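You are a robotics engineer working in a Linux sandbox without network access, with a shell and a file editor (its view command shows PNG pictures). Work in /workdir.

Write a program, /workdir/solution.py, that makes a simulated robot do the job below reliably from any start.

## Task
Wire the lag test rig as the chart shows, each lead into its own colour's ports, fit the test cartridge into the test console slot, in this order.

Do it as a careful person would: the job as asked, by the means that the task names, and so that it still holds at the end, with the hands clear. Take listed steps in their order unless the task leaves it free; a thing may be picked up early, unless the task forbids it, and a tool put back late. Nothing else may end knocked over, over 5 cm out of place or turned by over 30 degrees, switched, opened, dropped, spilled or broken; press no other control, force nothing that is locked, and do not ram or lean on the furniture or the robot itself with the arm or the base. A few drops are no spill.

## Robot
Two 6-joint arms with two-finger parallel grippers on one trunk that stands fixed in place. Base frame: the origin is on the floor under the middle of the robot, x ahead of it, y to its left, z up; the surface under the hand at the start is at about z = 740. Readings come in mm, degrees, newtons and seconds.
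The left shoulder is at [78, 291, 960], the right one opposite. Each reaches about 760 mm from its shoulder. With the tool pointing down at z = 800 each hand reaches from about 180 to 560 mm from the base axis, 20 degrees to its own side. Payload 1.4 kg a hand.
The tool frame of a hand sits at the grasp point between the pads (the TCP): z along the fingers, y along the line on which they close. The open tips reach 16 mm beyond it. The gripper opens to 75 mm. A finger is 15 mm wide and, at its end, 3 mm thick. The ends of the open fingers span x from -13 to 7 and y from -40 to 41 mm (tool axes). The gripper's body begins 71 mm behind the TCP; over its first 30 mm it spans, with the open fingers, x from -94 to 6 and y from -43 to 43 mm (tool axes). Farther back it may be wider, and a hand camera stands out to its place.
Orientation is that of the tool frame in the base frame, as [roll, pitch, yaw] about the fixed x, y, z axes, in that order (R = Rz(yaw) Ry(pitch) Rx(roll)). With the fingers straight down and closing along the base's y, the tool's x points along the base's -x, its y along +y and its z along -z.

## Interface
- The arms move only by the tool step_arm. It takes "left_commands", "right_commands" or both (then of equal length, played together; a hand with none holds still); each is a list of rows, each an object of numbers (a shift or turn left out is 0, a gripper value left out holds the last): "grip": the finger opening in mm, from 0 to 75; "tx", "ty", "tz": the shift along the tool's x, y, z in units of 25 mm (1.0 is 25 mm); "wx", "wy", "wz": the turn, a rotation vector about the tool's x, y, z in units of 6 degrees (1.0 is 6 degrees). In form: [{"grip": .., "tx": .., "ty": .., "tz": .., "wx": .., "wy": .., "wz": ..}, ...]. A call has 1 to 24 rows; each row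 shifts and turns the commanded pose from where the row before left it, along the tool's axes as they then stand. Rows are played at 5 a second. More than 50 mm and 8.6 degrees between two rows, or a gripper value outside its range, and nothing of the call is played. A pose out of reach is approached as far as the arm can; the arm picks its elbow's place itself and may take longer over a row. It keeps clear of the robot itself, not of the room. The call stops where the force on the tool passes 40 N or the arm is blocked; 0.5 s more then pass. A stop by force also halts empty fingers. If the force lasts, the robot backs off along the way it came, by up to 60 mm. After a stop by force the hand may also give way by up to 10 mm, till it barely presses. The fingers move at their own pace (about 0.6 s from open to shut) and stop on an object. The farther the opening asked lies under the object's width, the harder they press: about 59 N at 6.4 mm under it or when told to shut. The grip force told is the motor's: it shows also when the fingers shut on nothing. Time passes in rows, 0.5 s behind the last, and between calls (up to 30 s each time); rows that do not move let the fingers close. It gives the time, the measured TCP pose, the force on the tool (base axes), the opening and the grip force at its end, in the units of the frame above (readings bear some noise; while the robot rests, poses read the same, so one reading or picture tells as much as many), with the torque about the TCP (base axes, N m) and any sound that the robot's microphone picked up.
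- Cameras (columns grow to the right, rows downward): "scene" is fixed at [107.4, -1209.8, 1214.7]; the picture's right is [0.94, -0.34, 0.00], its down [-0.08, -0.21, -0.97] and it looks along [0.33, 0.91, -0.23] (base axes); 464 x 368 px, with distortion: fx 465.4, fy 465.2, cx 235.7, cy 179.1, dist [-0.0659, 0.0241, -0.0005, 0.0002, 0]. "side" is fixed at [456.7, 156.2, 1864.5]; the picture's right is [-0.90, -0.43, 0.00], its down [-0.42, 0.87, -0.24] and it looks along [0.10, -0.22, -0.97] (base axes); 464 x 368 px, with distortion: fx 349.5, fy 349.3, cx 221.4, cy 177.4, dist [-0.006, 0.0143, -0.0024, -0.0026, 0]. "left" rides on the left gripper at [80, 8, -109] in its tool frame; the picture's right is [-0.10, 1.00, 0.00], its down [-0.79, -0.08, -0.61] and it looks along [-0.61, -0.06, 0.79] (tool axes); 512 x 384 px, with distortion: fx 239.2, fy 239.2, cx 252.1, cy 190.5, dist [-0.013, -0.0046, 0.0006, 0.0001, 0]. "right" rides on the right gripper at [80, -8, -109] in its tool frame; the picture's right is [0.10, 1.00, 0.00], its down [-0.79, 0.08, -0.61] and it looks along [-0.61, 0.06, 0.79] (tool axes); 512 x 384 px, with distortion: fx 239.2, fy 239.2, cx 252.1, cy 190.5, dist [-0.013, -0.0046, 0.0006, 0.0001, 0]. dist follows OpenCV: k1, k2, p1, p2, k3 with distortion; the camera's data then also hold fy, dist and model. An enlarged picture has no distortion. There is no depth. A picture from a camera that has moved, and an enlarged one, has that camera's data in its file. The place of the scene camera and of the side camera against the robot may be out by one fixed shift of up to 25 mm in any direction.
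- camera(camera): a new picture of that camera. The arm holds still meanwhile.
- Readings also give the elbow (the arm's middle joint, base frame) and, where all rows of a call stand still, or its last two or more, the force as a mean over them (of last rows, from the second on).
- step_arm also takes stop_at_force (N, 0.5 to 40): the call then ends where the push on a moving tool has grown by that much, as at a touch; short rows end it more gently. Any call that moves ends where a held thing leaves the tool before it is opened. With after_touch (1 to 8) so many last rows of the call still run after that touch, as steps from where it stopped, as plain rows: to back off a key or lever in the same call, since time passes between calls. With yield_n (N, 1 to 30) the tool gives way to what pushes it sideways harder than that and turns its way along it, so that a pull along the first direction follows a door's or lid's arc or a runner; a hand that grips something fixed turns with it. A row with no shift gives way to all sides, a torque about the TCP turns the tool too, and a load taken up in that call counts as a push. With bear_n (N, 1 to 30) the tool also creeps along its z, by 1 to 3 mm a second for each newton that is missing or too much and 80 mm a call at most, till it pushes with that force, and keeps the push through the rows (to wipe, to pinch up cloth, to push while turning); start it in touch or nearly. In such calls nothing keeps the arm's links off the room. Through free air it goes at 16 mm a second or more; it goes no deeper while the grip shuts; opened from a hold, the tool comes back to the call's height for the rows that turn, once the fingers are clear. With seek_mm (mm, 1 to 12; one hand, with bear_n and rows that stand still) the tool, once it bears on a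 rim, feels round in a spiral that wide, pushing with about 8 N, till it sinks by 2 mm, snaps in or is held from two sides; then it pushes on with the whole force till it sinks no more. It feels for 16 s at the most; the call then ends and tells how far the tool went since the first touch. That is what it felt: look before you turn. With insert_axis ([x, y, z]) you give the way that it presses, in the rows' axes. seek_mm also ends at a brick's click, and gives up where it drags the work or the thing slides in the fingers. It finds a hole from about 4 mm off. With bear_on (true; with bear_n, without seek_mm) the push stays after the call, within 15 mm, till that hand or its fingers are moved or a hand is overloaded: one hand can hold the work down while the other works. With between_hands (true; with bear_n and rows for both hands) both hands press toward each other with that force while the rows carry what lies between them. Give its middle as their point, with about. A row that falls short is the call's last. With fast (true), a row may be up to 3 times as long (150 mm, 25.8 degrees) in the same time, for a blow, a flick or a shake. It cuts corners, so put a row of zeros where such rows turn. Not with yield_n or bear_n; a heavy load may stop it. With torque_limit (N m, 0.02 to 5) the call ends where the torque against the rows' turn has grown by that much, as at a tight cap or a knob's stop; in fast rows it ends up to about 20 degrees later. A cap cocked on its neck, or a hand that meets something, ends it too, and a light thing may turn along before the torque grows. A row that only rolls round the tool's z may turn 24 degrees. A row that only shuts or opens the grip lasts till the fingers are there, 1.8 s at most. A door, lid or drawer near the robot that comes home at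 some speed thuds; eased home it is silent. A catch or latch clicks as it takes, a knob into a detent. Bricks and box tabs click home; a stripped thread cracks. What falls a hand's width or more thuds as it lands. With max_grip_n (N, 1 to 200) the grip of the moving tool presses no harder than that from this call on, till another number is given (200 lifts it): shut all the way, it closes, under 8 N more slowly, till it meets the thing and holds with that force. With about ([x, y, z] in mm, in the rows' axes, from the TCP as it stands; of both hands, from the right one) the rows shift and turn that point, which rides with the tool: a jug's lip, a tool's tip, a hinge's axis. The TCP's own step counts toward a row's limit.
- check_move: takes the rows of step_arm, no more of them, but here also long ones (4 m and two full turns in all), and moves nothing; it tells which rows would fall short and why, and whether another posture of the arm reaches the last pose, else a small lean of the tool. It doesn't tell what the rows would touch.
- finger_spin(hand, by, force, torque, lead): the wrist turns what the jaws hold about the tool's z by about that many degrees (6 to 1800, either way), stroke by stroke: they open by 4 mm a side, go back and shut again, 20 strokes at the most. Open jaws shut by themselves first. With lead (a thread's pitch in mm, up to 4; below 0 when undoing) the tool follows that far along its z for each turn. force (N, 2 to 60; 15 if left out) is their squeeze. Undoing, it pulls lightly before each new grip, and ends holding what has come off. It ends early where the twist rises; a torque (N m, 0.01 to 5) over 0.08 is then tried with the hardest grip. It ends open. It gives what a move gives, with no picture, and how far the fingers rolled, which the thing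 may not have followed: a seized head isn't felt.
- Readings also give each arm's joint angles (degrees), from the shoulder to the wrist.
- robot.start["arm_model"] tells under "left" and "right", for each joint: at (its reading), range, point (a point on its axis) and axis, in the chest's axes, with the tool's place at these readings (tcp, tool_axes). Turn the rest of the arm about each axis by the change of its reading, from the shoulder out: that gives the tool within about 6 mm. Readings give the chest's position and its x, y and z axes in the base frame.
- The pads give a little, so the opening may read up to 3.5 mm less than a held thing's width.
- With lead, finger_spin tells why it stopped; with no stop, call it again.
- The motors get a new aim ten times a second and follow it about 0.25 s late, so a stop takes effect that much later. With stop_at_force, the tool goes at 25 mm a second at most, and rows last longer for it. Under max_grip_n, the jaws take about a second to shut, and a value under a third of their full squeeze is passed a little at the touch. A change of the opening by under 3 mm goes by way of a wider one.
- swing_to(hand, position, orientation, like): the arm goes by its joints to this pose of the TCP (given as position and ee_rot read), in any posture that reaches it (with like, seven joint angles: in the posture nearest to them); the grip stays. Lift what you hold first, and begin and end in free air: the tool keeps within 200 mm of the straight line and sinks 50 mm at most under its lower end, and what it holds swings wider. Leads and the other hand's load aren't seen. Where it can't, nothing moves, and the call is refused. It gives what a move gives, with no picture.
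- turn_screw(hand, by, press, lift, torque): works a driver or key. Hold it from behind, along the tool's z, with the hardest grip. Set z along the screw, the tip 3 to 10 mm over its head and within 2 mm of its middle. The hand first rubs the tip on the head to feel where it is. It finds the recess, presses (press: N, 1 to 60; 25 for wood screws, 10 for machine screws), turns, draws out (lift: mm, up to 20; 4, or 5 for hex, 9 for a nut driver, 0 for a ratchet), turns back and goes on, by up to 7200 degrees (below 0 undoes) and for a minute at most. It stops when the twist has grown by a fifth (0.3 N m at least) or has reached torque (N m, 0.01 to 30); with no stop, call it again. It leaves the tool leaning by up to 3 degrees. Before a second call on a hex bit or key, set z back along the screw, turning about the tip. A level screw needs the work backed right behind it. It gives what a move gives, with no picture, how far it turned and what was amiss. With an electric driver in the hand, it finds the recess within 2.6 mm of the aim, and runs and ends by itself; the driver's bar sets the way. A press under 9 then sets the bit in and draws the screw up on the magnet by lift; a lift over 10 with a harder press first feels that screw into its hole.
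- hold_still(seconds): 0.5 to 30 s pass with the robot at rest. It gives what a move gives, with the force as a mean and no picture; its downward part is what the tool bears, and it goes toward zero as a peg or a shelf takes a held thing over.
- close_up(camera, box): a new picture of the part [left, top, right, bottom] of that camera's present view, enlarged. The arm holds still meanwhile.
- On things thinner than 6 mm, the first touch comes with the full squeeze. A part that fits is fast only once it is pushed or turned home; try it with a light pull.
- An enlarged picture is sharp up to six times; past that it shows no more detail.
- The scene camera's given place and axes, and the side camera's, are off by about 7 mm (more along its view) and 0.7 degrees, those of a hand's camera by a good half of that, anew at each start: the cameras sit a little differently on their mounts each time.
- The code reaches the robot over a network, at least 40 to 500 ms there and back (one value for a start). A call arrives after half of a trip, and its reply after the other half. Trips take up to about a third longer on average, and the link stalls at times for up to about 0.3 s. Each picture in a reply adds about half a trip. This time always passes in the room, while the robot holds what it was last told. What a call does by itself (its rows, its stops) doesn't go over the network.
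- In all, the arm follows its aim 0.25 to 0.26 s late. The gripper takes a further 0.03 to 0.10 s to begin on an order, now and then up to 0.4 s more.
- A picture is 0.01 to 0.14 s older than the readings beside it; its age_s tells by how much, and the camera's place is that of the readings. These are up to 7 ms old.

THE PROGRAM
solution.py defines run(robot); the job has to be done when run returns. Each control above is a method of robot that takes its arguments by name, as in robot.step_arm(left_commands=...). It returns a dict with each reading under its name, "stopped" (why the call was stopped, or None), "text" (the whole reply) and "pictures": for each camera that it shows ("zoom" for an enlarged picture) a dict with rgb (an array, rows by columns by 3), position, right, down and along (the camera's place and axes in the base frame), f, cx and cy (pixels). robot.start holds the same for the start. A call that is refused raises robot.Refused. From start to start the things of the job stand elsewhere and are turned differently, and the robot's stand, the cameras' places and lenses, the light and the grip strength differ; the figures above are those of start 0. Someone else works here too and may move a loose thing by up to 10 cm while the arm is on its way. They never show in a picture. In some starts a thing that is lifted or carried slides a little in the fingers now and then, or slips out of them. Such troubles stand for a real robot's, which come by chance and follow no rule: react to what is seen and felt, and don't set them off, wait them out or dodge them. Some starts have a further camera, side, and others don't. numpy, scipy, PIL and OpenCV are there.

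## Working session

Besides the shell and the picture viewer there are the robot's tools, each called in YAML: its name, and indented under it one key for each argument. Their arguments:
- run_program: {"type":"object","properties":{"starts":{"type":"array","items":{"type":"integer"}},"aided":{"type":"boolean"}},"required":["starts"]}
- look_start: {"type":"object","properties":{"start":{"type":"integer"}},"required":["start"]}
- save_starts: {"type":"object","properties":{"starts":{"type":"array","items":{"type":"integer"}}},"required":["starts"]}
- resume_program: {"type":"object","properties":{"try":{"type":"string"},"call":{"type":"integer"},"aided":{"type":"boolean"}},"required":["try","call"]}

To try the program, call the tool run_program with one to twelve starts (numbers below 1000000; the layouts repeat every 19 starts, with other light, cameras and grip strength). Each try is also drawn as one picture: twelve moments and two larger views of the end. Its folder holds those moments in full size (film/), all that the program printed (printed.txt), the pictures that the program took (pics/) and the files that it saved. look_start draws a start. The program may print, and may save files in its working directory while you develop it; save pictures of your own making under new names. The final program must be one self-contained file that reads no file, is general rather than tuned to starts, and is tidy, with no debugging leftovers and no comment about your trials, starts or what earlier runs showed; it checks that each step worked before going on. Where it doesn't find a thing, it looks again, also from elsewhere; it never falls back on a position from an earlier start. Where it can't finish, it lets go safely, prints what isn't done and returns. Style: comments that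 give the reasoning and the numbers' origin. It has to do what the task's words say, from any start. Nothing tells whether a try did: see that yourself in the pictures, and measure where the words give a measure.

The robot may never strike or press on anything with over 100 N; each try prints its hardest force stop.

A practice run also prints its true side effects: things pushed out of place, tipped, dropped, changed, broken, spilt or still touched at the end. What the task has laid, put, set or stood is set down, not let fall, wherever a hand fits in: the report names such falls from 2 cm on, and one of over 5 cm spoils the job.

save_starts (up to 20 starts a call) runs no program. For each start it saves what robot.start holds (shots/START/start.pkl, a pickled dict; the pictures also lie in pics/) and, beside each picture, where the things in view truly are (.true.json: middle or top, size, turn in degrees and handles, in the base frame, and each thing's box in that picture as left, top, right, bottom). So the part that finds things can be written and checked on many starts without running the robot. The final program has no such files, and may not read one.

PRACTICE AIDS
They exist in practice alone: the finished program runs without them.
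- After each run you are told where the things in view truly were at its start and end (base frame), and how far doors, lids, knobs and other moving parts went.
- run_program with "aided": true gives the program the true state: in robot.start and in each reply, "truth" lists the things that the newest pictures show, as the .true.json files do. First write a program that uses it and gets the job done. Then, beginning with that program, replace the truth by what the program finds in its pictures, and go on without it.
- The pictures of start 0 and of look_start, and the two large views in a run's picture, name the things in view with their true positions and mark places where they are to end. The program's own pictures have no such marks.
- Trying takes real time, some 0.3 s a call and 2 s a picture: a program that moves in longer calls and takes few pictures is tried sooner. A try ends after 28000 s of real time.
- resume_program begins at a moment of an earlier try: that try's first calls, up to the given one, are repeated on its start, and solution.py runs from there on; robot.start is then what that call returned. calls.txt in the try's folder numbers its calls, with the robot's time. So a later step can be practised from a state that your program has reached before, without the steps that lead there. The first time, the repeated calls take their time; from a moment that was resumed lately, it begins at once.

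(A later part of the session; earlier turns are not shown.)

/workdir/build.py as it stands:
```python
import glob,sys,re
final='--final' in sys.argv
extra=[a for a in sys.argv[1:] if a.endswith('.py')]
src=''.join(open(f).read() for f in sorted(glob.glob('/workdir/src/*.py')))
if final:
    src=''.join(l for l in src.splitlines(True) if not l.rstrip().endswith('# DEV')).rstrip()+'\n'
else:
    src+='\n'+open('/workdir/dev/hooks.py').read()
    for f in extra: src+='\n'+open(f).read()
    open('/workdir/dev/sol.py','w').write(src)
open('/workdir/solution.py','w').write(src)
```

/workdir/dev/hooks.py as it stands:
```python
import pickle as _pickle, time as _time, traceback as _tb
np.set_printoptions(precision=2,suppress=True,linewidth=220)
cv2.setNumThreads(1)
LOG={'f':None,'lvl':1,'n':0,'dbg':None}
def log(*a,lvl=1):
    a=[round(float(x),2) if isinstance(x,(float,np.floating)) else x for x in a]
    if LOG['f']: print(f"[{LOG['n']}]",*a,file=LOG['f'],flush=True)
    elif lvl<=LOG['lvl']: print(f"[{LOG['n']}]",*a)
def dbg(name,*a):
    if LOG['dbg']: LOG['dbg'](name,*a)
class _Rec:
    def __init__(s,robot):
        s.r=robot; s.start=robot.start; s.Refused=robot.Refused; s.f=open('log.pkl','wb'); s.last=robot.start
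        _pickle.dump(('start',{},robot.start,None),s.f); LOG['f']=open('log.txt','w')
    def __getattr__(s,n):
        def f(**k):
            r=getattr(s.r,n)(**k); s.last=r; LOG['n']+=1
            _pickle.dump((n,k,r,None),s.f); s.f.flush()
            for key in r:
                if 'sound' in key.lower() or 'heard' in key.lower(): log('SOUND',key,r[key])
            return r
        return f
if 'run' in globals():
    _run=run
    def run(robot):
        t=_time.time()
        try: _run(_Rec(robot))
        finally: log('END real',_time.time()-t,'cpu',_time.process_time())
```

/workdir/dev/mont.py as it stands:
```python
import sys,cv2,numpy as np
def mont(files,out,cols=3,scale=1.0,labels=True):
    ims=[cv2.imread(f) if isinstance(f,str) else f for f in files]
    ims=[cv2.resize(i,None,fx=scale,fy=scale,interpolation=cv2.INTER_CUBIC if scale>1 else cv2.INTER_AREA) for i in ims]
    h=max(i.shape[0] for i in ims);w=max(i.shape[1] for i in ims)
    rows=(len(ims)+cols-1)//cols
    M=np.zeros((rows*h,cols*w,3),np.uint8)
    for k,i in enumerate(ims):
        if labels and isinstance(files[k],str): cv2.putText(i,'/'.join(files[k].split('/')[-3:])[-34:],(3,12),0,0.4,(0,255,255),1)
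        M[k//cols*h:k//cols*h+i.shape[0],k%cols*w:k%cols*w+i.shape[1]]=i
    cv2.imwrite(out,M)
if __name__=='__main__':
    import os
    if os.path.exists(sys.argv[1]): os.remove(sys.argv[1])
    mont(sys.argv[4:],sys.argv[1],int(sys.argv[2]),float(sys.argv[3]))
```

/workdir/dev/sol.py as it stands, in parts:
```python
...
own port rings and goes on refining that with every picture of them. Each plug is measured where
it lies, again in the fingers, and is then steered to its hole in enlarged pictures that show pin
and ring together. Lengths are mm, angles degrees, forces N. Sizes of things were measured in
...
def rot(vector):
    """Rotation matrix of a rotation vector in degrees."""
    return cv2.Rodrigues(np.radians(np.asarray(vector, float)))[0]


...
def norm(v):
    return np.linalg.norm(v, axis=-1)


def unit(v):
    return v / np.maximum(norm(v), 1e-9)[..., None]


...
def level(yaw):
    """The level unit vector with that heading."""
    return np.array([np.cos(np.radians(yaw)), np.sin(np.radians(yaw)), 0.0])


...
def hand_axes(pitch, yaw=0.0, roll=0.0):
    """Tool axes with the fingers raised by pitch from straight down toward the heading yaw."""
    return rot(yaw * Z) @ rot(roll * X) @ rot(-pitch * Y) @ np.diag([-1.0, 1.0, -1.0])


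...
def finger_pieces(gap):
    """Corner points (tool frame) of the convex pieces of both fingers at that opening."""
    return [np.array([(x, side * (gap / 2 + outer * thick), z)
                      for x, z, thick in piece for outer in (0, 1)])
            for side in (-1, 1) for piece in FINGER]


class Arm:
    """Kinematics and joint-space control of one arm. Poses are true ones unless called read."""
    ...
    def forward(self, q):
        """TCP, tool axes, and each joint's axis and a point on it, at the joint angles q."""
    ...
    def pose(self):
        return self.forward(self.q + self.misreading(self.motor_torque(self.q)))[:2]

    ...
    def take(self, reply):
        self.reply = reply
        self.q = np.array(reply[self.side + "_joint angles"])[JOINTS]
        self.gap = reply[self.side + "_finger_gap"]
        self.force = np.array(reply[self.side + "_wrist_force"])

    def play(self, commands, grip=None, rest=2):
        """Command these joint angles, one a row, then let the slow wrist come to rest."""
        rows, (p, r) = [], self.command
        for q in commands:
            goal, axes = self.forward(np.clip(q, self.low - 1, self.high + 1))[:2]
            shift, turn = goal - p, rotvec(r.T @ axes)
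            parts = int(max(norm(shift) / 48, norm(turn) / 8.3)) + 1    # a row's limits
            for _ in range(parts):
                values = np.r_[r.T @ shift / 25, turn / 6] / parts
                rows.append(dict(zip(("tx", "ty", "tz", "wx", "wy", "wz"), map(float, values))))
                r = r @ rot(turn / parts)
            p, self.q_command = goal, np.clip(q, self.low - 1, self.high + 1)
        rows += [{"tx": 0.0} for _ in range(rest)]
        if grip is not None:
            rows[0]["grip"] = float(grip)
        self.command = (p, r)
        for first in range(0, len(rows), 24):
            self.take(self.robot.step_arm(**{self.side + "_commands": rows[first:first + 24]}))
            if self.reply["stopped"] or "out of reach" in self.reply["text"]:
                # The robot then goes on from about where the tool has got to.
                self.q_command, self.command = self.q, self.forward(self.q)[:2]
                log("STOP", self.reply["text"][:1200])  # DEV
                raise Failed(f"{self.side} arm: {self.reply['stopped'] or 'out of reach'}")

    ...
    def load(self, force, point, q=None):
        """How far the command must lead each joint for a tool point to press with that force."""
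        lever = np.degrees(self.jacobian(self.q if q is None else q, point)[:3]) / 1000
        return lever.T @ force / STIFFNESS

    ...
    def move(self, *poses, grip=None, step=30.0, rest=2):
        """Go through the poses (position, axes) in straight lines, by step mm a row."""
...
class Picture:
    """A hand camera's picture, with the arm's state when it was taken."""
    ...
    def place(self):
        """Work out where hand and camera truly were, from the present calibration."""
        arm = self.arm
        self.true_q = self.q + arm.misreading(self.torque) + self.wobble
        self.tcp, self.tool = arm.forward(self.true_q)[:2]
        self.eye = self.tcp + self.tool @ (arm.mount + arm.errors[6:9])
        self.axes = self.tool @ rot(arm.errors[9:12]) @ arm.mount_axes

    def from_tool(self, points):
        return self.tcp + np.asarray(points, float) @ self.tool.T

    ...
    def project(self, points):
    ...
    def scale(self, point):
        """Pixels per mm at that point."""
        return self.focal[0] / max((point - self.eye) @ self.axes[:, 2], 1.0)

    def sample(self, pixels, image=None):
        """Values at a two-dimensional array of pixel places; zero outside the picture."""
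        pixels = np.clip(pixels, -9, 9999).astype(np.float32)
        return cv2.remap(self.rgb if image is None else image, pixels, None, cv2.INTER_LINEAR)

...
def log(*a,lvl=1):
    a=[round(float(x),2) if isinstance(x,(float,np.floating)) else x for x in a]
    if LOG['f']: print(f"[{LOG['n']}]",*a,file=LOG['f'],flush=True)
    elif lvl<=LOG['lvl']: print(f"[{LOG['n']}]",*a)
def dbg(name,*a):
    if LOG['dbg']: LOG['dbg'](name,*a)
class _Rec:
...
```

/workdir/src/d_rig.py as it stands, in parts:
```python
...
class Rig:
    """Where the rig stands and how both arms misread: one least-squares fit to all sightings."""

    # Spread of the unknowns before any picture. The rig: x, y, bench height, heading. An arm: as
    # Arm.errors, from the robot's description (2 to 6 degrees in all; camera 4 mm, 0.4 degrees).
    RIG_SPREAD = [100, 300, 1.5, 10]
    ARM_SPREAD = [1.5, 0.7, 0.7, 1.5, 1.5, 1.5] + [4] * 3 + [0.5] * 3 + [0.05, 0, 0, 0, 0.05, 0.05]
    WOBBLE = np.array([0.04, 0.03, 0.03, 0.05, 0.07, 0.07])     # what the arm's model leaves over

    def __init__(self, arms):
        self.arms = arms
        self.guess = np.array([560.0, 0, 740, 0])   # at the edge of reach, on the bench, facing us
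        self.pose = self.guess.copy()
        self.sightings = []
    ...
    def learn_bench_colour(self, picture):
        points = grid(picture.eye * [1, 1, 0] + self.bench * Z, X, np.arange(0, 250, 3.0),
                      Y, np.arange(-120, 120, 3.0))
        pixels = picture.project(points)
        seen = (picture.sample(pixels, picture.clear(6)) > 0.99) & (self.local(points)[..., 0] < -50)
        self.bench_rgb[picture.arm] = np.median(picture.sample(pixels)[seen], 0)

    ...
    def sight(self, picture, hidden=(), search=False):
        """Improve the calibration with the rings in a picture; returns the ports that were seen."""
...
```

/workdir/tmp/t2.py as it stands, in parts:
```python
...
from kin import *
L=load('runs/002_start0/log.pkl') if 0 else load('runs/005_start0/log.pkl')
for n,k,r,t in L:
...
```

```bash
cd /workdir; sed -i 's/RIG_SPREAD = \[100, 300, 1.5, 10\]/RIG_SPREAD = [100, 300, 4, 10]/' src/d_rig.py; cat > src/e_edges.py <<'E'
# ------------------------------------------------------------------- fitting shapes to outlines
def outline(picture, pieces, spacing=4.0):
    """Points along the outline of convex pieces (corner points), every few pixels.

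    Returns the points, the outline's outward normals in the picture, and the piece of each.
    """
    pixels = [picture.project(piece).astype(np.float32) for piece in pieces]
    hulls = [cv2.convexHull(flat, returnPoints=False).ravel() for flat in pixels]
    points, normals, owners = [], [], []
    for k, (piece, flat, hull) in enumerate(zip(pieces, pixels, hulls)):
        loop = np.r_[hull, hull[0]]
        run = np.r_[0, np.cumsum(norm(np.diff(flat[loop], axis=0)))]
        at = np.arange(0, run[-1], spacing)

        def along(values, places):
            return np.stack([np.interp(places % run[-1], run, v) for v in values[loop].T], -1)

        normal = unit(along(flat, at + 1) - along(flat, at - 1))[:, ::-1] * [1, -1]
        outside = along(flat, at) + 1.5 * normal
        free = np.ones(len(at), bool)
        for other in set(range(len(pieces))) - {k}:
            corners = pixels[other][hulls[other]]
            outward = (np.roll(corners, -1, 0) - corners)[:, ::-1] * [1, -1]
            free &= (outside @ outward.T > (corners * outward).sum(1)).any(1)
        points.append(along(piece, at)[free])
        normals.append(normal[free])
        owners.append(np.full(free.sum(), k))
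    return np.vstack(points), np.vstack(normals), np.concatenate(owners)


def edge_offsets(picture, pixels, normals, reach, clear):
    """Along each normal: offset of the likeliest edge within reach, its contrast, and if seen."""
    steps = np.arange(-np.ceil(reach) - 2, np.ceil(reach) + 2.1, 0.5)
    across = normals[:, ::-1] * [1, -1]
    lines = pixels[:, None] + steps[:, None] * normals[:, None]
    # Square roots, so that an edge between two dark things counts too.
    profile = np.sqrt(sum(picture.sample(lines + k * across[:, None]) for k in (-1.3, 0, 1.3)) / 3)
    change = norm(profile[:, 4:] - profile[:, :-4])
    steps = steps[2:-2]
    crest = (change[:, 1:-1] >= change[:, :-2]) & (change[:, 1:-1] >= change[:, 2:])
    best = 1 + (crest * np.tanh(change[:, 1:-1] / 3) * np.exp(-(steps[1:-1] / reach) ** 2)).argmax(1)
    before, top, after = (change[np.arange(len(best)), best + k] for k in (-1, 0, 1))
    fine = np.clip((after - before) / np.maximum(2 * top - before - after, 1e-3), -1, 1) / 4
    seen = picture.sample(pixels[:, None] + [[-2], [2]] * normals[:, None], clear).min(1) > 0.99
    return steps[best] + fine, top, seen


class Fit:
    """A shape's parameters moved till its edges lie on those of one or more pictures.

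    place(picture, values) gives the shape's (origin, axes); edges(picture, origin, axes) gives
    points, normals and part numbers; views are (picture, mask) pairs; spread says how well the
    start values are known, and reach (mm) how far off the edges may be at first.
    """

    def __init__(self, views, place, edges, start, spread, reach):
        values, spread = np.array(start, float), np.array(spread, float)
        for narrowing in (1, 0.7, 0.5, 0.3, 0.15, 0, 0):
            rows = []
            for picture, clear in views:
                origin, axes = place(picture, values)
                points, normals, parts = edges(picture, origin, axes)
                pixels, own = picture.project(points), (points - origin) @ axes
                width = max(2.0, narrowing * reach * picture.scale(origin))
                offset, contrast, seen = edge_offsets(picture, pixels, normals, width, clear)
                slopes = []
                for change in 0.01 * np.eye(len(values)):
                    origin, axes = place(picture, values + change)
                    slopes.append(100 * ((picture.project(origin + own @ axes.T) - pixels) * normals).sum(1))
                rows.append(np.c_[offset, contrast, np.full(len(seen), width), parts,
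                                  np.transpose(slopes)][seen])
                drawn = (pixels + offset[:, None] * normals)[seen]  # DEV
            rows = np.vstack(rows)
            (offset, contrast, width, parts), slopes = rows[:, :4].T, rows[:, 4:]
            step = np.zeros(len(values))
            for softness in (1, 0.6, 0.4, 0.3, 0.3):
                weight = np.tanh(contrast) ** 2 / (1 + ((offset - slopes @ step) / (softness * width)) ** 2) ** 2
                weight = weight / width         # neighbouring points err alike: each counts less
                normal = slopes.T * weight @ slopes + np.diag(spread ** -2)
                step = np.linalg.solve(normal, slopes.T @ (weight * offset) + (start - values) / spread ** 2)
            values = values + step
        self.values, self.parts = values, parts
        self.doubt = np.sqrt(np.diag(np.linalg.inv(normal)))
        self.good = (abs(offset - slopes @ step) < 1.3) & (contrast > 0.45)
        dbg("fit", views, [p.project(edges(p, *place(p, values))[0]) for p, _ in views], drawn, self)  # DEV

    def share(self, *parts):
        """The share of those parts' outline in view (all, if none is named) that lies on an edge."""
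        mine = np.isin(self.parts, parts or self.parts)
        return self.good[mine].sum() / max(mine.sum(), 6)


E
cat > src/f_plug.py <<'E'
# ---------------------------------------------------------------------------------------- plugs
# A plug as (distance behind the pin's tip, radius): pin, gold collar, body, strain relief.
PIN, COLLAR, BODY, RELIEF = range(4)
PLUG = [[(0, 0.1), (0.2, 0.75), (0.7, 1.3), (1.6, 1.6), (10, 1.6)],
        [(10, 4.1), (14, 4.1)],
        [(14, 5.2), (16, 6), (34, 6), (38, 4.2)],
        [(38, 3.8), (50, 2.6)]]
CIRCLE = np.array([[0, np.cos(a), np.sin(a)] for a in np.radians(np.arange(0, 360, 10))])
PLUG_PIECES = [np.vstack([radius * CIRCLE - back * X for back, radius in part]) for part in PLUG]


def plug_axes(yaw, rise=0.0):
    return rot(yaw * Z) @ rot(-rise * Y)


def plug_pieces(tip, axes):
    return [tip + piece @ axes.T for piece in PLUG_PIECES]


def plug_outline(picture, tip, axes):
    return outline(picture, plug_pieces(tip, axes), 3.0)


E
python3 build.py; python3 dev/test_cal.py | grep -A3 '^\[[0-9]*,' | grep -v '^\[[0-9]*,'; cat > dev/util.py <<'E'
import sys; sys.path.insert(0,'/workdir/dev')
from sol import *
import sol,pickle,glob
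from lib0 import load
from mont import mont
def draw(pic,*sets,scale=1.5,crop=None,gamma=0.8):
    im=(255*(pic.rgb/255)**gamma).astype(np.uint8)[...,::-1];o=np.zeros(2)
    if crop is not None:
        c,s=crop;o=np.clip(np.array(c)-s/2,0,np.maximum(pic.size-s,0)).astype(int);im=im[o[1]:o[1]+s,o[0]:o[0]+s]
    im=cv2.resize(im,None,fx=scale,fy=scale,interpolation=cv2.INTER_CUBIC)
    for pts,col in zip(sets,[(255,0,255),(0,255,0),(255,255,0),(0,0,255)]):
        for u in (np.array(pts).reshape(-1,2)-o+.5)*scale-.5:
            u=np.round(u).astype(int)
            if 0<=u[0]<im.shape[1] and 0<=u[1]<im.shape[0]: im[u[1],u[0]]=col;im[u[1],u[0]-1]=col
    return im
E
cat > tmp/t.py <<'E'
import sys; sys.path.insert(0,'dev')
from util import *
L=load('runs/005_start0/log.pkl')
class Rb: start=L[0][2]
a=Arm(Rb,'left');pose,err=pickle.load(open('tmp/cal_004_start0.pkl','rb'));a.errors=err['left'];P=[]
for n,k,r,t in L[1:]:
    if n=='step_arm': a.take(r);a.q_command=a.q
    elif k['camera']=='left': P.append(Picture(r['pictures']['zoom'],a))
p=P[2];ims=[]
def hit(p,u,z):
    d=p.axes@np.r_[(np.array(u)-p.centre)/p.focal,1];return p.eye+d*(z-p.eye[2])/d[2]
tip=hit(p,(250,304),pose[2]+6);print(tip)
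f=Fit([(p,p.clear())],lambda p,v:(v[:3],plug_axes(*v[3:])),plug_outline,np.r_[tip,-5,0],[5,5,.3,10,.3],2);print(f.values,f.doubt,f.share())
ims.append(draw(p,p.project(plug_outline(p,f.values[:3],plug_axes(*f.values[3:]))[0]),crop=((256,195),260),scale=3))
one=np.ones(p.rgb.shape[:2],np.float32)
ed=lambda p,o,ax:outline(p,[o+x@ax.T for x in finger_pieces(p.gap)])
f=Fit([(p,one)],lambda p,v:(p.from_tool(v),p.tool),ed,np.zeros(3),[2,2,2],4);print(f.values,f.doubt,f.share(),p.gap)
ims.append(draw(p,p.project(ed(p,p.from_tool(f.values),p.tool)[0]),scale=4,gamma=.6)[-640:,200:760])
ims.append(draw(p,p.project(ed(p,p.from_tool(f.values),p.tool)[0]),scale=4,gamma=.6)[-640:,1250:1810])
cv2.imwrite('tmp/a.png',np.hstack([np.pad(i,((0,780-len(i)),(0,0),(0,0))) for i in ims]))
E
rm tmp/a.png; python3 tmp/t.py
```

```text
[564.01 284.11 734.57  -0.31]
[ 1.16  0.22 -0.11 -1.66  2.42  2.79 -5.01 -2.11  2.43 -0.29 -0.33 -0.25 -0.01  0.   -0.    0.   -0.04  0.01]
[ 0.19 -0.    0.65 -1.6   1.31 -1.57  1.79 -2.19  0.67 -0.03 -0.13 -0.11 -0.02 -0.    0.   -0.   -0.05 -0.04]
--
[568.57 322.25 736.17  -1.65]
[ 1.38 -0.33  0.3  -2.59 -0.98  1.09 -3.87 -0.73  6.18  0.09 -0.38 -0.1  -0.04 -0.    0.   -0.   -0.02 -0.01]
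[-2.17  0.4   0.32  1.13 -1.24 -2.5  -3.1  -2.23  2.88  0.23 -0.34 -0.2   0.04  0.    0.    0.   -0.04 -0.03]
--
[555.32 389.77 734.18   0.19]
[ 0.03  0.1   0.2   0.17  0.37 -0.68  3.25  1.07 -1.43  0.24  0.53  0.05 -0.01  0.    0.    0.   -0.01 -0.  ]
[-0.02  0.55  0.22 -0.77  0.05  1.78 -3.47  3.47 -0.86  0.17 -0.42  0.09  0.03  0.    0.   -0.   -0.02 -0.03]
[518.88 162.42 740.57]
[515.8  162.96 740.52  -4.71   0.02] [0.27 0.08 0.27 0.16 0.29] 0.7150837988826816
[-2.87 -0.35 -1.46] [0.15 0.03 0.28] 0.6319444444444444 29.7
```

View /workdir/tmp/a.png

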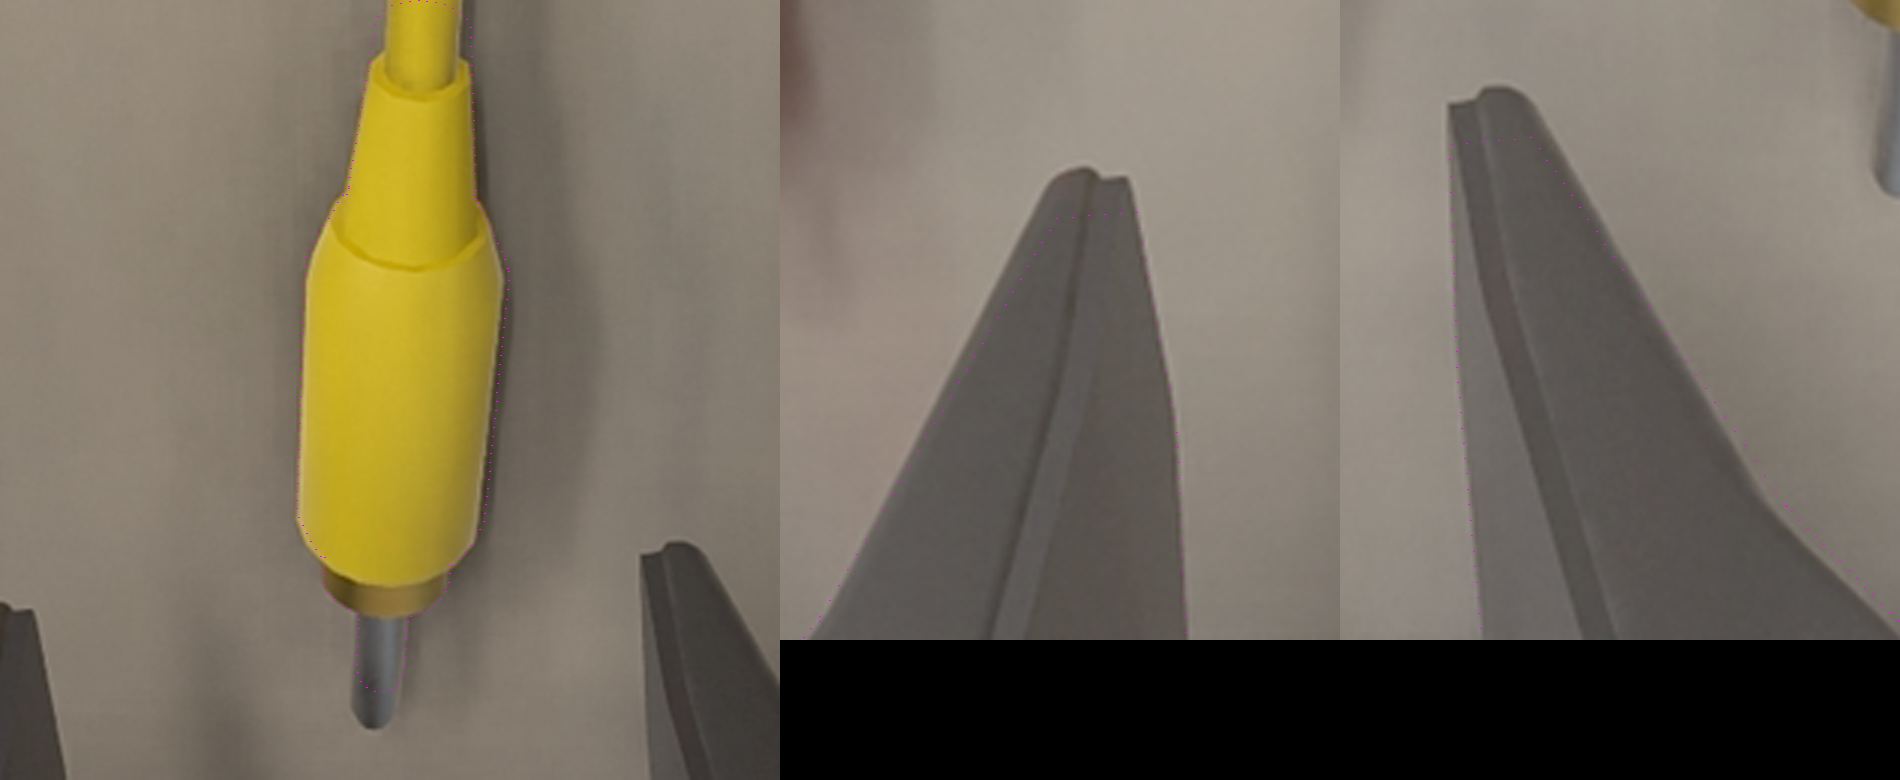

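```bash
cd /workdir; cat > src/m_job.py <<'E'
# -------------------------------------------------------------------------------------- the job
class Job:
    def __init__(self, robot):
        self.robot = robot
        self.left, self.right = Arm(robot, "left"), Arm(robot, "right")
        self.rig = Rig([self.left, self.right])

    # ---- looking
    def look(self, arm):
        return Picture(self.robot.camera(camera=arm.side)["pictures"][arm.side], arm)

    def preview(self, arm):
        """The geometry of the picture that the hand's camera would give now."""
        p, r = arm.forward(arm.q)[:2]
        right, down, along = (r @ arm.mount_axes).T
        return Picture(dict(self.robot.start["pictures"][arm.side], position=p + r @ arm.mount,
                            right=right, down=down, along=along), arm)

    def zoom(self, arm, point, times):
        view = self.preview(arm)
        half = view.size / times / 2
        middle = np.clip(view.project(point), half, view.size - half)
        box = [int(round(v)) for v in np.r_[middle - half, middle + half]]
        return Picture(self.robot.close_up(camera=arm.side, box=box)["pictures"]["zoom"], arm)

    def park(self, arm):
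        side = 1 if arm is self.left else -1
        p, r = arm.pose()
        arm.move((np.array([min(p[0], 440), p[1], max(p[2], 900)]), r),
                 (np.array([300.0, 400 * side, 970]), hand_axes(5)), step=45)

    def survey(self, arm):
        side = 1 if arm is self.left else -1
        middle = 30 + 170 * side
        views = [(390, 0, 920, 15, 0), (460, 90, 870, 32, -25), (440, -110, 870, 20, 25),
                 (470, -170, 840, 30, -10), (360, -60, 950, 0, 0), (470, 60, 860, 25, 10),
                 (370, 130, 930, 5, -30)]
        pictures = []
        for x, y, z, pitch, yaw in views:
            arm.move((np.array([x, middle + side * y, z], float), hand_axes(pitch, side * yaw)),
                     grip=4, step=45, rest=3)
            pictures.append(self.look(arm))
            if arm not in self.rig.bench_rgb:
                self.rig.learn_bench_colour(pictures[0])
            seen = self.rig.sight(pictures[-1], search=True)
            log("survey", arm.side, seen, self.rig.pose)  # DEV
        return pictures


E
cat > dev/exp1.py <<'E'
def run(robot):
    robot=_Rec(robot);j=Job(robot);keep=[]
    for arm in (j.right,j.left):
        j.park(j.left if arm is j.right else j.right)
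        j.survey(arm)
        for g in (62,35,12):
            arm.grip(g);p,r=arm.pose()
            keep.append(('finger',j.zoom(arm,p+r@[0,0,5],4 if g>40 else 6)))
    T=[t for t in robot.last['truth'] if t['name']=='blue plug'][0];c=np.array(T['centre']);c[2]=j.rig.bench+6
    for pitch,yaw,h in((-20,-80,45),(0,-45,25),(25,0,15)):
        R=hand_axes(pitch,T['yaw']+90+yaw)
        try: arm.move((c+[0,0,110],R),(c+[0,0,h+16]+25*level(T['yaw']+90+yaw)*(pitch<0),R),grip=50,rest=3)
        except Failed as e: log(e);continue
        keep.append(('plug',j.zoom(arm,c,5),c,T['yaw']+90))
        j.rig.sight(j.look(arm))
    for k in keep:k[1].place()
    for a in j.rig.arms: a.robot=None;log(a.errors)
    out=[(k[0],k[1].arm.side,{n:v for n,v in k[1].__dict__.items() if n!='arm'},*k[2:]) for k in keep]
    _pickle.dump((out,j.rig.pose,{a.side:a.errors for a in j.rig.arms},np.sqrt(np.diag(j.rig.cov))),open('out.pkl','wb'))
E
python3 build.py dev/exp1.py
```

```text
(no output)
```

run_program:
  starts: [0,8,11,16]
  aided: true

```text
start 0: the program crashed; ended at 2 s after 1 calls; force stops 0; side effects: none; picture: runs/007_start0/film.png
truly, at the start (base frame, mm): yellow lead middle [377.0, 153.0, 743.0]; yellow plug middle [491.0, 167.0, 746.0], turned -95.0 degrees; yellow plug middle [487.0, 121.0, 746.0], turned -95.0 degrees; white lead middle [371.0, 224.0, 743.0]; white plug middle [483.0, 251.0, 746.0], turned -88.0 degrees; white plug middle [484.0, 205.0, 746.0], turned -88.0 degrees; green lead middle [341.0, -64.0, 743.0]; green plug middle [452.0, -37.0, 746.0], turned -88.0 degrees; green plug middle [453.0, -83.0, 746.0], turned -88.0 degrees; blue lead middle [329.0, 40.0, 743.0]; blue plug middle [443.0, 50.0, 746.0], turned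 -96.0 degrees; blue plug middle [437.0, 5.0, 746.0], turned -96.0 degrees; red lead middle [289.0, -178.0, 743.0]; red plug middle [397.0, -139.0, 746.0], turned -82.0 degrees; red plug middle [403.0, -185.0, 746.0], turned -82.0 degrees; black lead middle [360.0, -364.0, 743.0]
truly, at the end (base frame, mm): yellow lead middle [377.0, 153.0, 743.0]; yellow plug middle [491.0, 167.0, 746.0], turned -95.0 degrees; yellow plug middle [487.0, 121.0, 746.0], turned -95.0 degrees; white lead middle [371.0, 224.0, 743.0]; white plug middle [483.0, 251.0, 746.0], turned -88.0 degrees; white plug middle [484.0, 205.0, 746.0], turned -88.0 degrees; green lead middle [341.0, -64.0, 743.0]; green plug middle [452.0, -37.0, 746.0], turned -88.0 degrees; green plug middle [453.0, -83.0, 746.0], turned -88.0 degrees; blue lead middle [329.0, 40.0, 743.0]; blue plug middle [443.0, 50.0, 746.0], turned -96.0 degrees; blue plug middle [437.0, 5.0, 746.0], turned -96.0 degrees; red lead middle [289.0, -178.0, 743.0]; red plug middle [397.0, -139.0, 746.0], turned -82.0 degrees; red plug middle [403.0, -185.0, 746.0], turned -82.0 degrees; black lead middle [360.0, -364.0, 743.0]
Traceback (most recent call last):
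  File "solution.py", line 782, in run
    j.park(j.left if arm is j.right else j.right)
    ~~~~~~^^^^^^^^^^^^^^^^^^^^^^^^^^^^^^^^^^^^^^^
  File "solution.py", line 728, in park
    arm.move((np.array([min(p[0], 440), p[1], max(p[2], 900)]), r),
    ~~~~~~~~^^^^^^^^^^^^^^^^^^^^^^^^^^^^^^^^^^^^^^^^^^^^^^^^^^^^^^^
  File "solution.py", line 264, in move
    self.follow(path, grip, rest)
    ~~~~~~~~~~~^^^^^^^^^^^^^^^^^^
  File "solution.py", line 242, in follow
    self.play(commands + [path[-1] + lead], grip, rest - 1)
    ~~~~~~~~~^^^^^^^^^^^^^^^^^^^^^^^^^^^^^^^^^^^^^^^^^^^^^^
  File "solution.py", line 221, in play
    raise Failed(f"{self.side} arm: {self.reply['stopped'] or 'out of reach'}")
<run_path>.Failed: left arm: stopped in row 8 (left hand): the arm was blocked (forearm on something outside); the commanded pose is now the measured one

start 8: the program ran to its end; ended at 63 s after 48 calls; force stops 0; side effects: none; picture: runs/007_start8/film.png
truly, at the start (base frame, mm): yellow lead middle [370.0, 193.0, 743.0]; yellow plug middle [481.0, 219.0, 746.0], turned -88.0 degrees; yellow plug middle [482.0, 173.0, 746.0], turned -88.0 degrees; white lead middle [339.0, 310.0, 743.0]; white plug middle [447.0, 355.0, 746.0], turned -91.0 degrees; white plug middle [446.0, 309.0, 746.0], turned -91.0 degrees; green lead middle [330.0, 32.0, 743.0]; green plug middle [443.0, 19.0, 746.0], turned -108.0 degrees; green plug middle [429.0, -25.0, 746.0], turned -108.0 degrees; blue lead middle [384.0, 120.0, 743.0]; blue plug middle [497.0, 135.0, 746.0], turned -94.0 degrees; blue plug middle [494.0, 89.0, 746.0], turned -94.0 degrees; red lead middle [393.0, -138.0, 743.0]; red plug middle [479.0, -68.0, 746.0], turned -69.0 degrees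; red plug middle [511.0, -116.0, 746.0], turned -66.0 degrees; black lead middle [399.0, -250.0, 743.0]
truly, at the end (base frame, mm): yellow lead middle [370.0, 193.0, 743.0]; yellow plug middle [481.0, 219.0, 746.0], turned -88.0 degrees; yellow plug middle [482.0, 173.0, 746.0], turned -88.0 degrees; white lead middle [339.0, 310.0, 743.0]; white plug middle [447.0, 355.0, 746.0], turned -91.0 degrees; white plug middle [446.0, 309.0, 746.0], turned -91.0 degrees; green lead middle [330.0, 32.0, 743.0]; green plug middle [443.0, 19.0, 746.0], turned -108.0 degrees; green plug middle [429.0, -25.0, 746.0], turned -108.0 degrees; blue lead middle [384.0, 120.0, 743.0]; blue plug middle [497.0, 135.0, 746.0], turned -94.0 degrees; blue plug middle [494.0, 89.0, 746.0], turned -94.0 degrees; red lead middle [393.0, -138.0, 743.0]; red plug middle [479.0, -68.0, 746.0], turned -69.0 degrees; red plug middle [511.0, -116.0, 746.0], turned -66.0 degrees; black lead middle [399.0, -250.0, 743.0]

start 11: the program ran to its end; ended at 68 s after 51 calls; force stops 0; side effects: none; picture: runs/007_start11/film.png
truly, at the start (base frame, mm): yellow lead middle [315.0, 249.0, 743.0]; yellow plug middle [426.0, 278.0, 746.0], turned -87.0 degrees; yellow plug middle [429.0, 232.0, 746.0], turned -87.0 degrees; white lead middle [400.0, 300.0, 743.0]; white plug middle [496.0, 306.0, 746.0], turned -74.0 degrees; white plug middle [508.0, 261.0, 746.0], turned -74.0 degrees; green lead middle [274.0, 85.0, 743.0]; green plug middle [388.0, 90.0, 746.0], turned -99.0 degrees; green plug middle [381.0, 44.0, 746.0], turned -99.0 degrees; blue lead middle [344.0, 152.0, 743.0]; blue plug middle [457.0, 175.0, 746.0], turned -90.0 degrees; blue plug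 middle [456.0, 129.0, 746.0], turned -90.0 degrees; red lead middle [383.0, -97.0, 743.0]; red plug middle [477.0, -32.0, 746.0], turned -67.0 degrees; red plug middle [495.0, -74.0, 746.0], turned -67.0 degrees; black lead middle [359.0, -290.0, 743.0]
truly, at the end (base frame, mm): yellow lead middle [315.0, 249.0, 743.0]; yellow plug middle [426.0, 278.0, 746.0], turned -87.0 degrees; yellow plug middle [429.0, 232.0, 746.0], turned -87.0 degrees; white lead middle [400.0, 300.0, 743.0]; white plug middle [496.0, 306.0, 746.0], turned -74.0 degrees; white plug middle [508.0, 261.0, 746.0], turned -74.0 degrees; green lead middle [274.0, 85.0, 743.0]; green plug middle [388.0, 90.0, 746.0], turned -99.0 degrees; green plug middle [381.0, 44.0, 746.0], turned -99.0 degrees; blue lead middle [344.0, 152.0, 743.0]; blue plug middle [457.0, 175.0, 746.0], turned -90.0 degrees; blue plug middle [456.0, 129.0, 746.0], turned -90.0 degrees; red lead middle [383.0, -97.0, 743.0]; red plug middle [477.0, -32.0, 746.0], turned -67.0 degrees; red plug middle [495.0, -74.0, 746.0], turned -67.0 degrees; black lead middle [359.0, -290.0, 743.0]

start 16: the program ran to its end; ended at 82 s after 51 calls; force stops 0; side effects: none; picture: runs/007_start16/film.png
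truly, at the start (base frame, mm): yellow lead middle [341.0, 240.0, 743.0]; yellow plug middle [450.0, 276.0, 746.0], turned -83.0 degrees; yellow plug middle [455.0, 230.0, 746.0], turned -83.0 degrees; white lead middle [307.0, 316.0, 743.0]; white plug middle [414.0, 356.0, 746.0], turned -81.0 degrees; white plug middle [421.0, 310.0, 746.0], turned -81.0 degrees; green lead middle [256.0, 15.0, 743.0]; green plug middle [358.0, 67.0, 746.0], turned -74.0 degrees; green plug middle [371.0, 20.0, 746.0], turned -76.0 degrees; blue lead middle [330.0, 167.0, 743.0]; blue plug middle [443.0, 183.0, 746.0], turned -93.0 degrees; blue plug middle [441.0, 137.0, 746.0], turned -93.0 degrees; red lead middle [346.0, 71.0, 743.0]; red plug middle [459.0, 55.0, 746.0], turned -110.0 degrees; red plug middle [444.0, 12.0, 746.0], turned -110.0 degrees; black lead middle [281.0, -234.0, 743.0]
truly, at the end (base frame, mm): yellow lead middle [341.0, 240.0, 743.0]; yellow plug middle [450.0, 276.0, 746.0], turned -83.0 degrees; yellow plug middle [455.0, 230.0, 746.0], turned -83.0 degrees; white lead middle [307.0, 316.0, 743.0]; white plug middle [414.0, 356.0, 746.0], turned -81.0 degrees; white plug middle [421.0, 310.0, 746.0], turned -81.0 degrees; green lead middle [256.0, 15.0, 743.0]; green plug middle [358.0, 67.0, 746.0], turned -74.0 degrees; green plug middle [371.0, 20.0, 746.0], turned -76.0 degrees; blue lead middle [330.0, 167.0, 743.0]; blue plug middle [443.0, 183.0, 746.0], turned -93.0 degrees; blue plug middle [441.0, 137.0, 746.0], turned -93.0 degrees; red lead middle [346.0, 71.0, 743.0]; red plug middle [459.0, 55.0, 746.0], turned -110.0 degrees; red plug middle [444.0, 12.0, 746.0], turned -110.0 degrees; black lead middle [281.0, -234.0, 743.0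]
```

```bash
cd /workdir; cat runs/007_start16/log.txt | grep -v ring; tail -qn3 runs/007_start{0,8,11}/log.txt; grep -c 'survey.*\[\]' runs/007*/log.txt
```

```text
[3] survey right [] [560.   0. 740.   0.]
[5] survey right [] [560.   0. 740.   0.]
[7] survey right [] [560.   0. 740.   0.]
[9] survey right [] [560.   0. 740.   0.]
[11] survey right [] [560.   0. 740.   0.]
[13] survey right [] [560.   0. 740.   0.]
[15] survey right [] [560.   0. 740.   0.]
[24] survey left [] [560.   0. 740.   0.]
[26] survey left [] [560.   0. 740.   0.]
[28] survey left [] [560.   0. 740.   0.]
[30] survey left [4, 5, 6, 7, 8, 9, 10, 11, 12] [507.53 389.66 738.93   0.33]
[32] survey left [] [507.53 389.66 738.93   0.33]
[34] survey left [0, 1, 2, 3, 4, 5, 6] [504.96 389.38 737.15  -0.09]
[36] survey left [] [504.96 389.38 737.15  -0.09]
[51] [ 0.08  0.13  0.29 -0.14 -0.31 -0.93 -0.4  -3.4  -4.03 -0.17 -0.4   0.22 -0.    0.    0.   -0.    0.   -0.01]
[51] [0. 0. 0. 0. 0. 0. 0. 0. 0. 0. 0. 0. 0. 0. 0. 0. 0. 0.]
chest axes: [[1.0, 0.0, 0.0], [0.0, 1.0, 0.0001], [0.0, -0.0001, 1.0]]
stops so far: 1
stopped in row 8 (left hand): the arm was blocked (forearm on something outside); the commanded pose is now the measured one
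[48]   ring 9 [-3.3  -0.43] 0.08
[48] [ 1.61 -0.29  0.   -2.27 -0.89  0.94 -5.04 -0.85  5.65  0.25 -0.51 -0.09 -0.05 -0.    0.   -0.   -0.02  0.  ]
[48] [-2.51  0.12  0.36  1.57 -1.45 -2.42 -3.97 -1.36  1.4   0.35 -0.32 -0.21 -0.01  0.    0.    0.   -0.01  0.01]
[51]   ring 10 [-0.77  0.04] 0.08
[51] [ 0.28  0.01  0.11  0.41  0.51 -0.63  2.71  1.65 -3.5   0.35  0.47  0.02  0.01  0.    0.    0.    0.01 -0.01]
[51] [-0.15  0.35  0.04 -0.31 -0.18  1.81 -3.05  3.93 -2.83  0.31 -0.46  0.07  0.03  0.    0.   -0.    0.02 -0.01]
runs/007_start0/log.txt:0
runs/007_start11/log.txt:4
runs/007_start16/log.txt:12
runs/007_start8/log.txt:3
```

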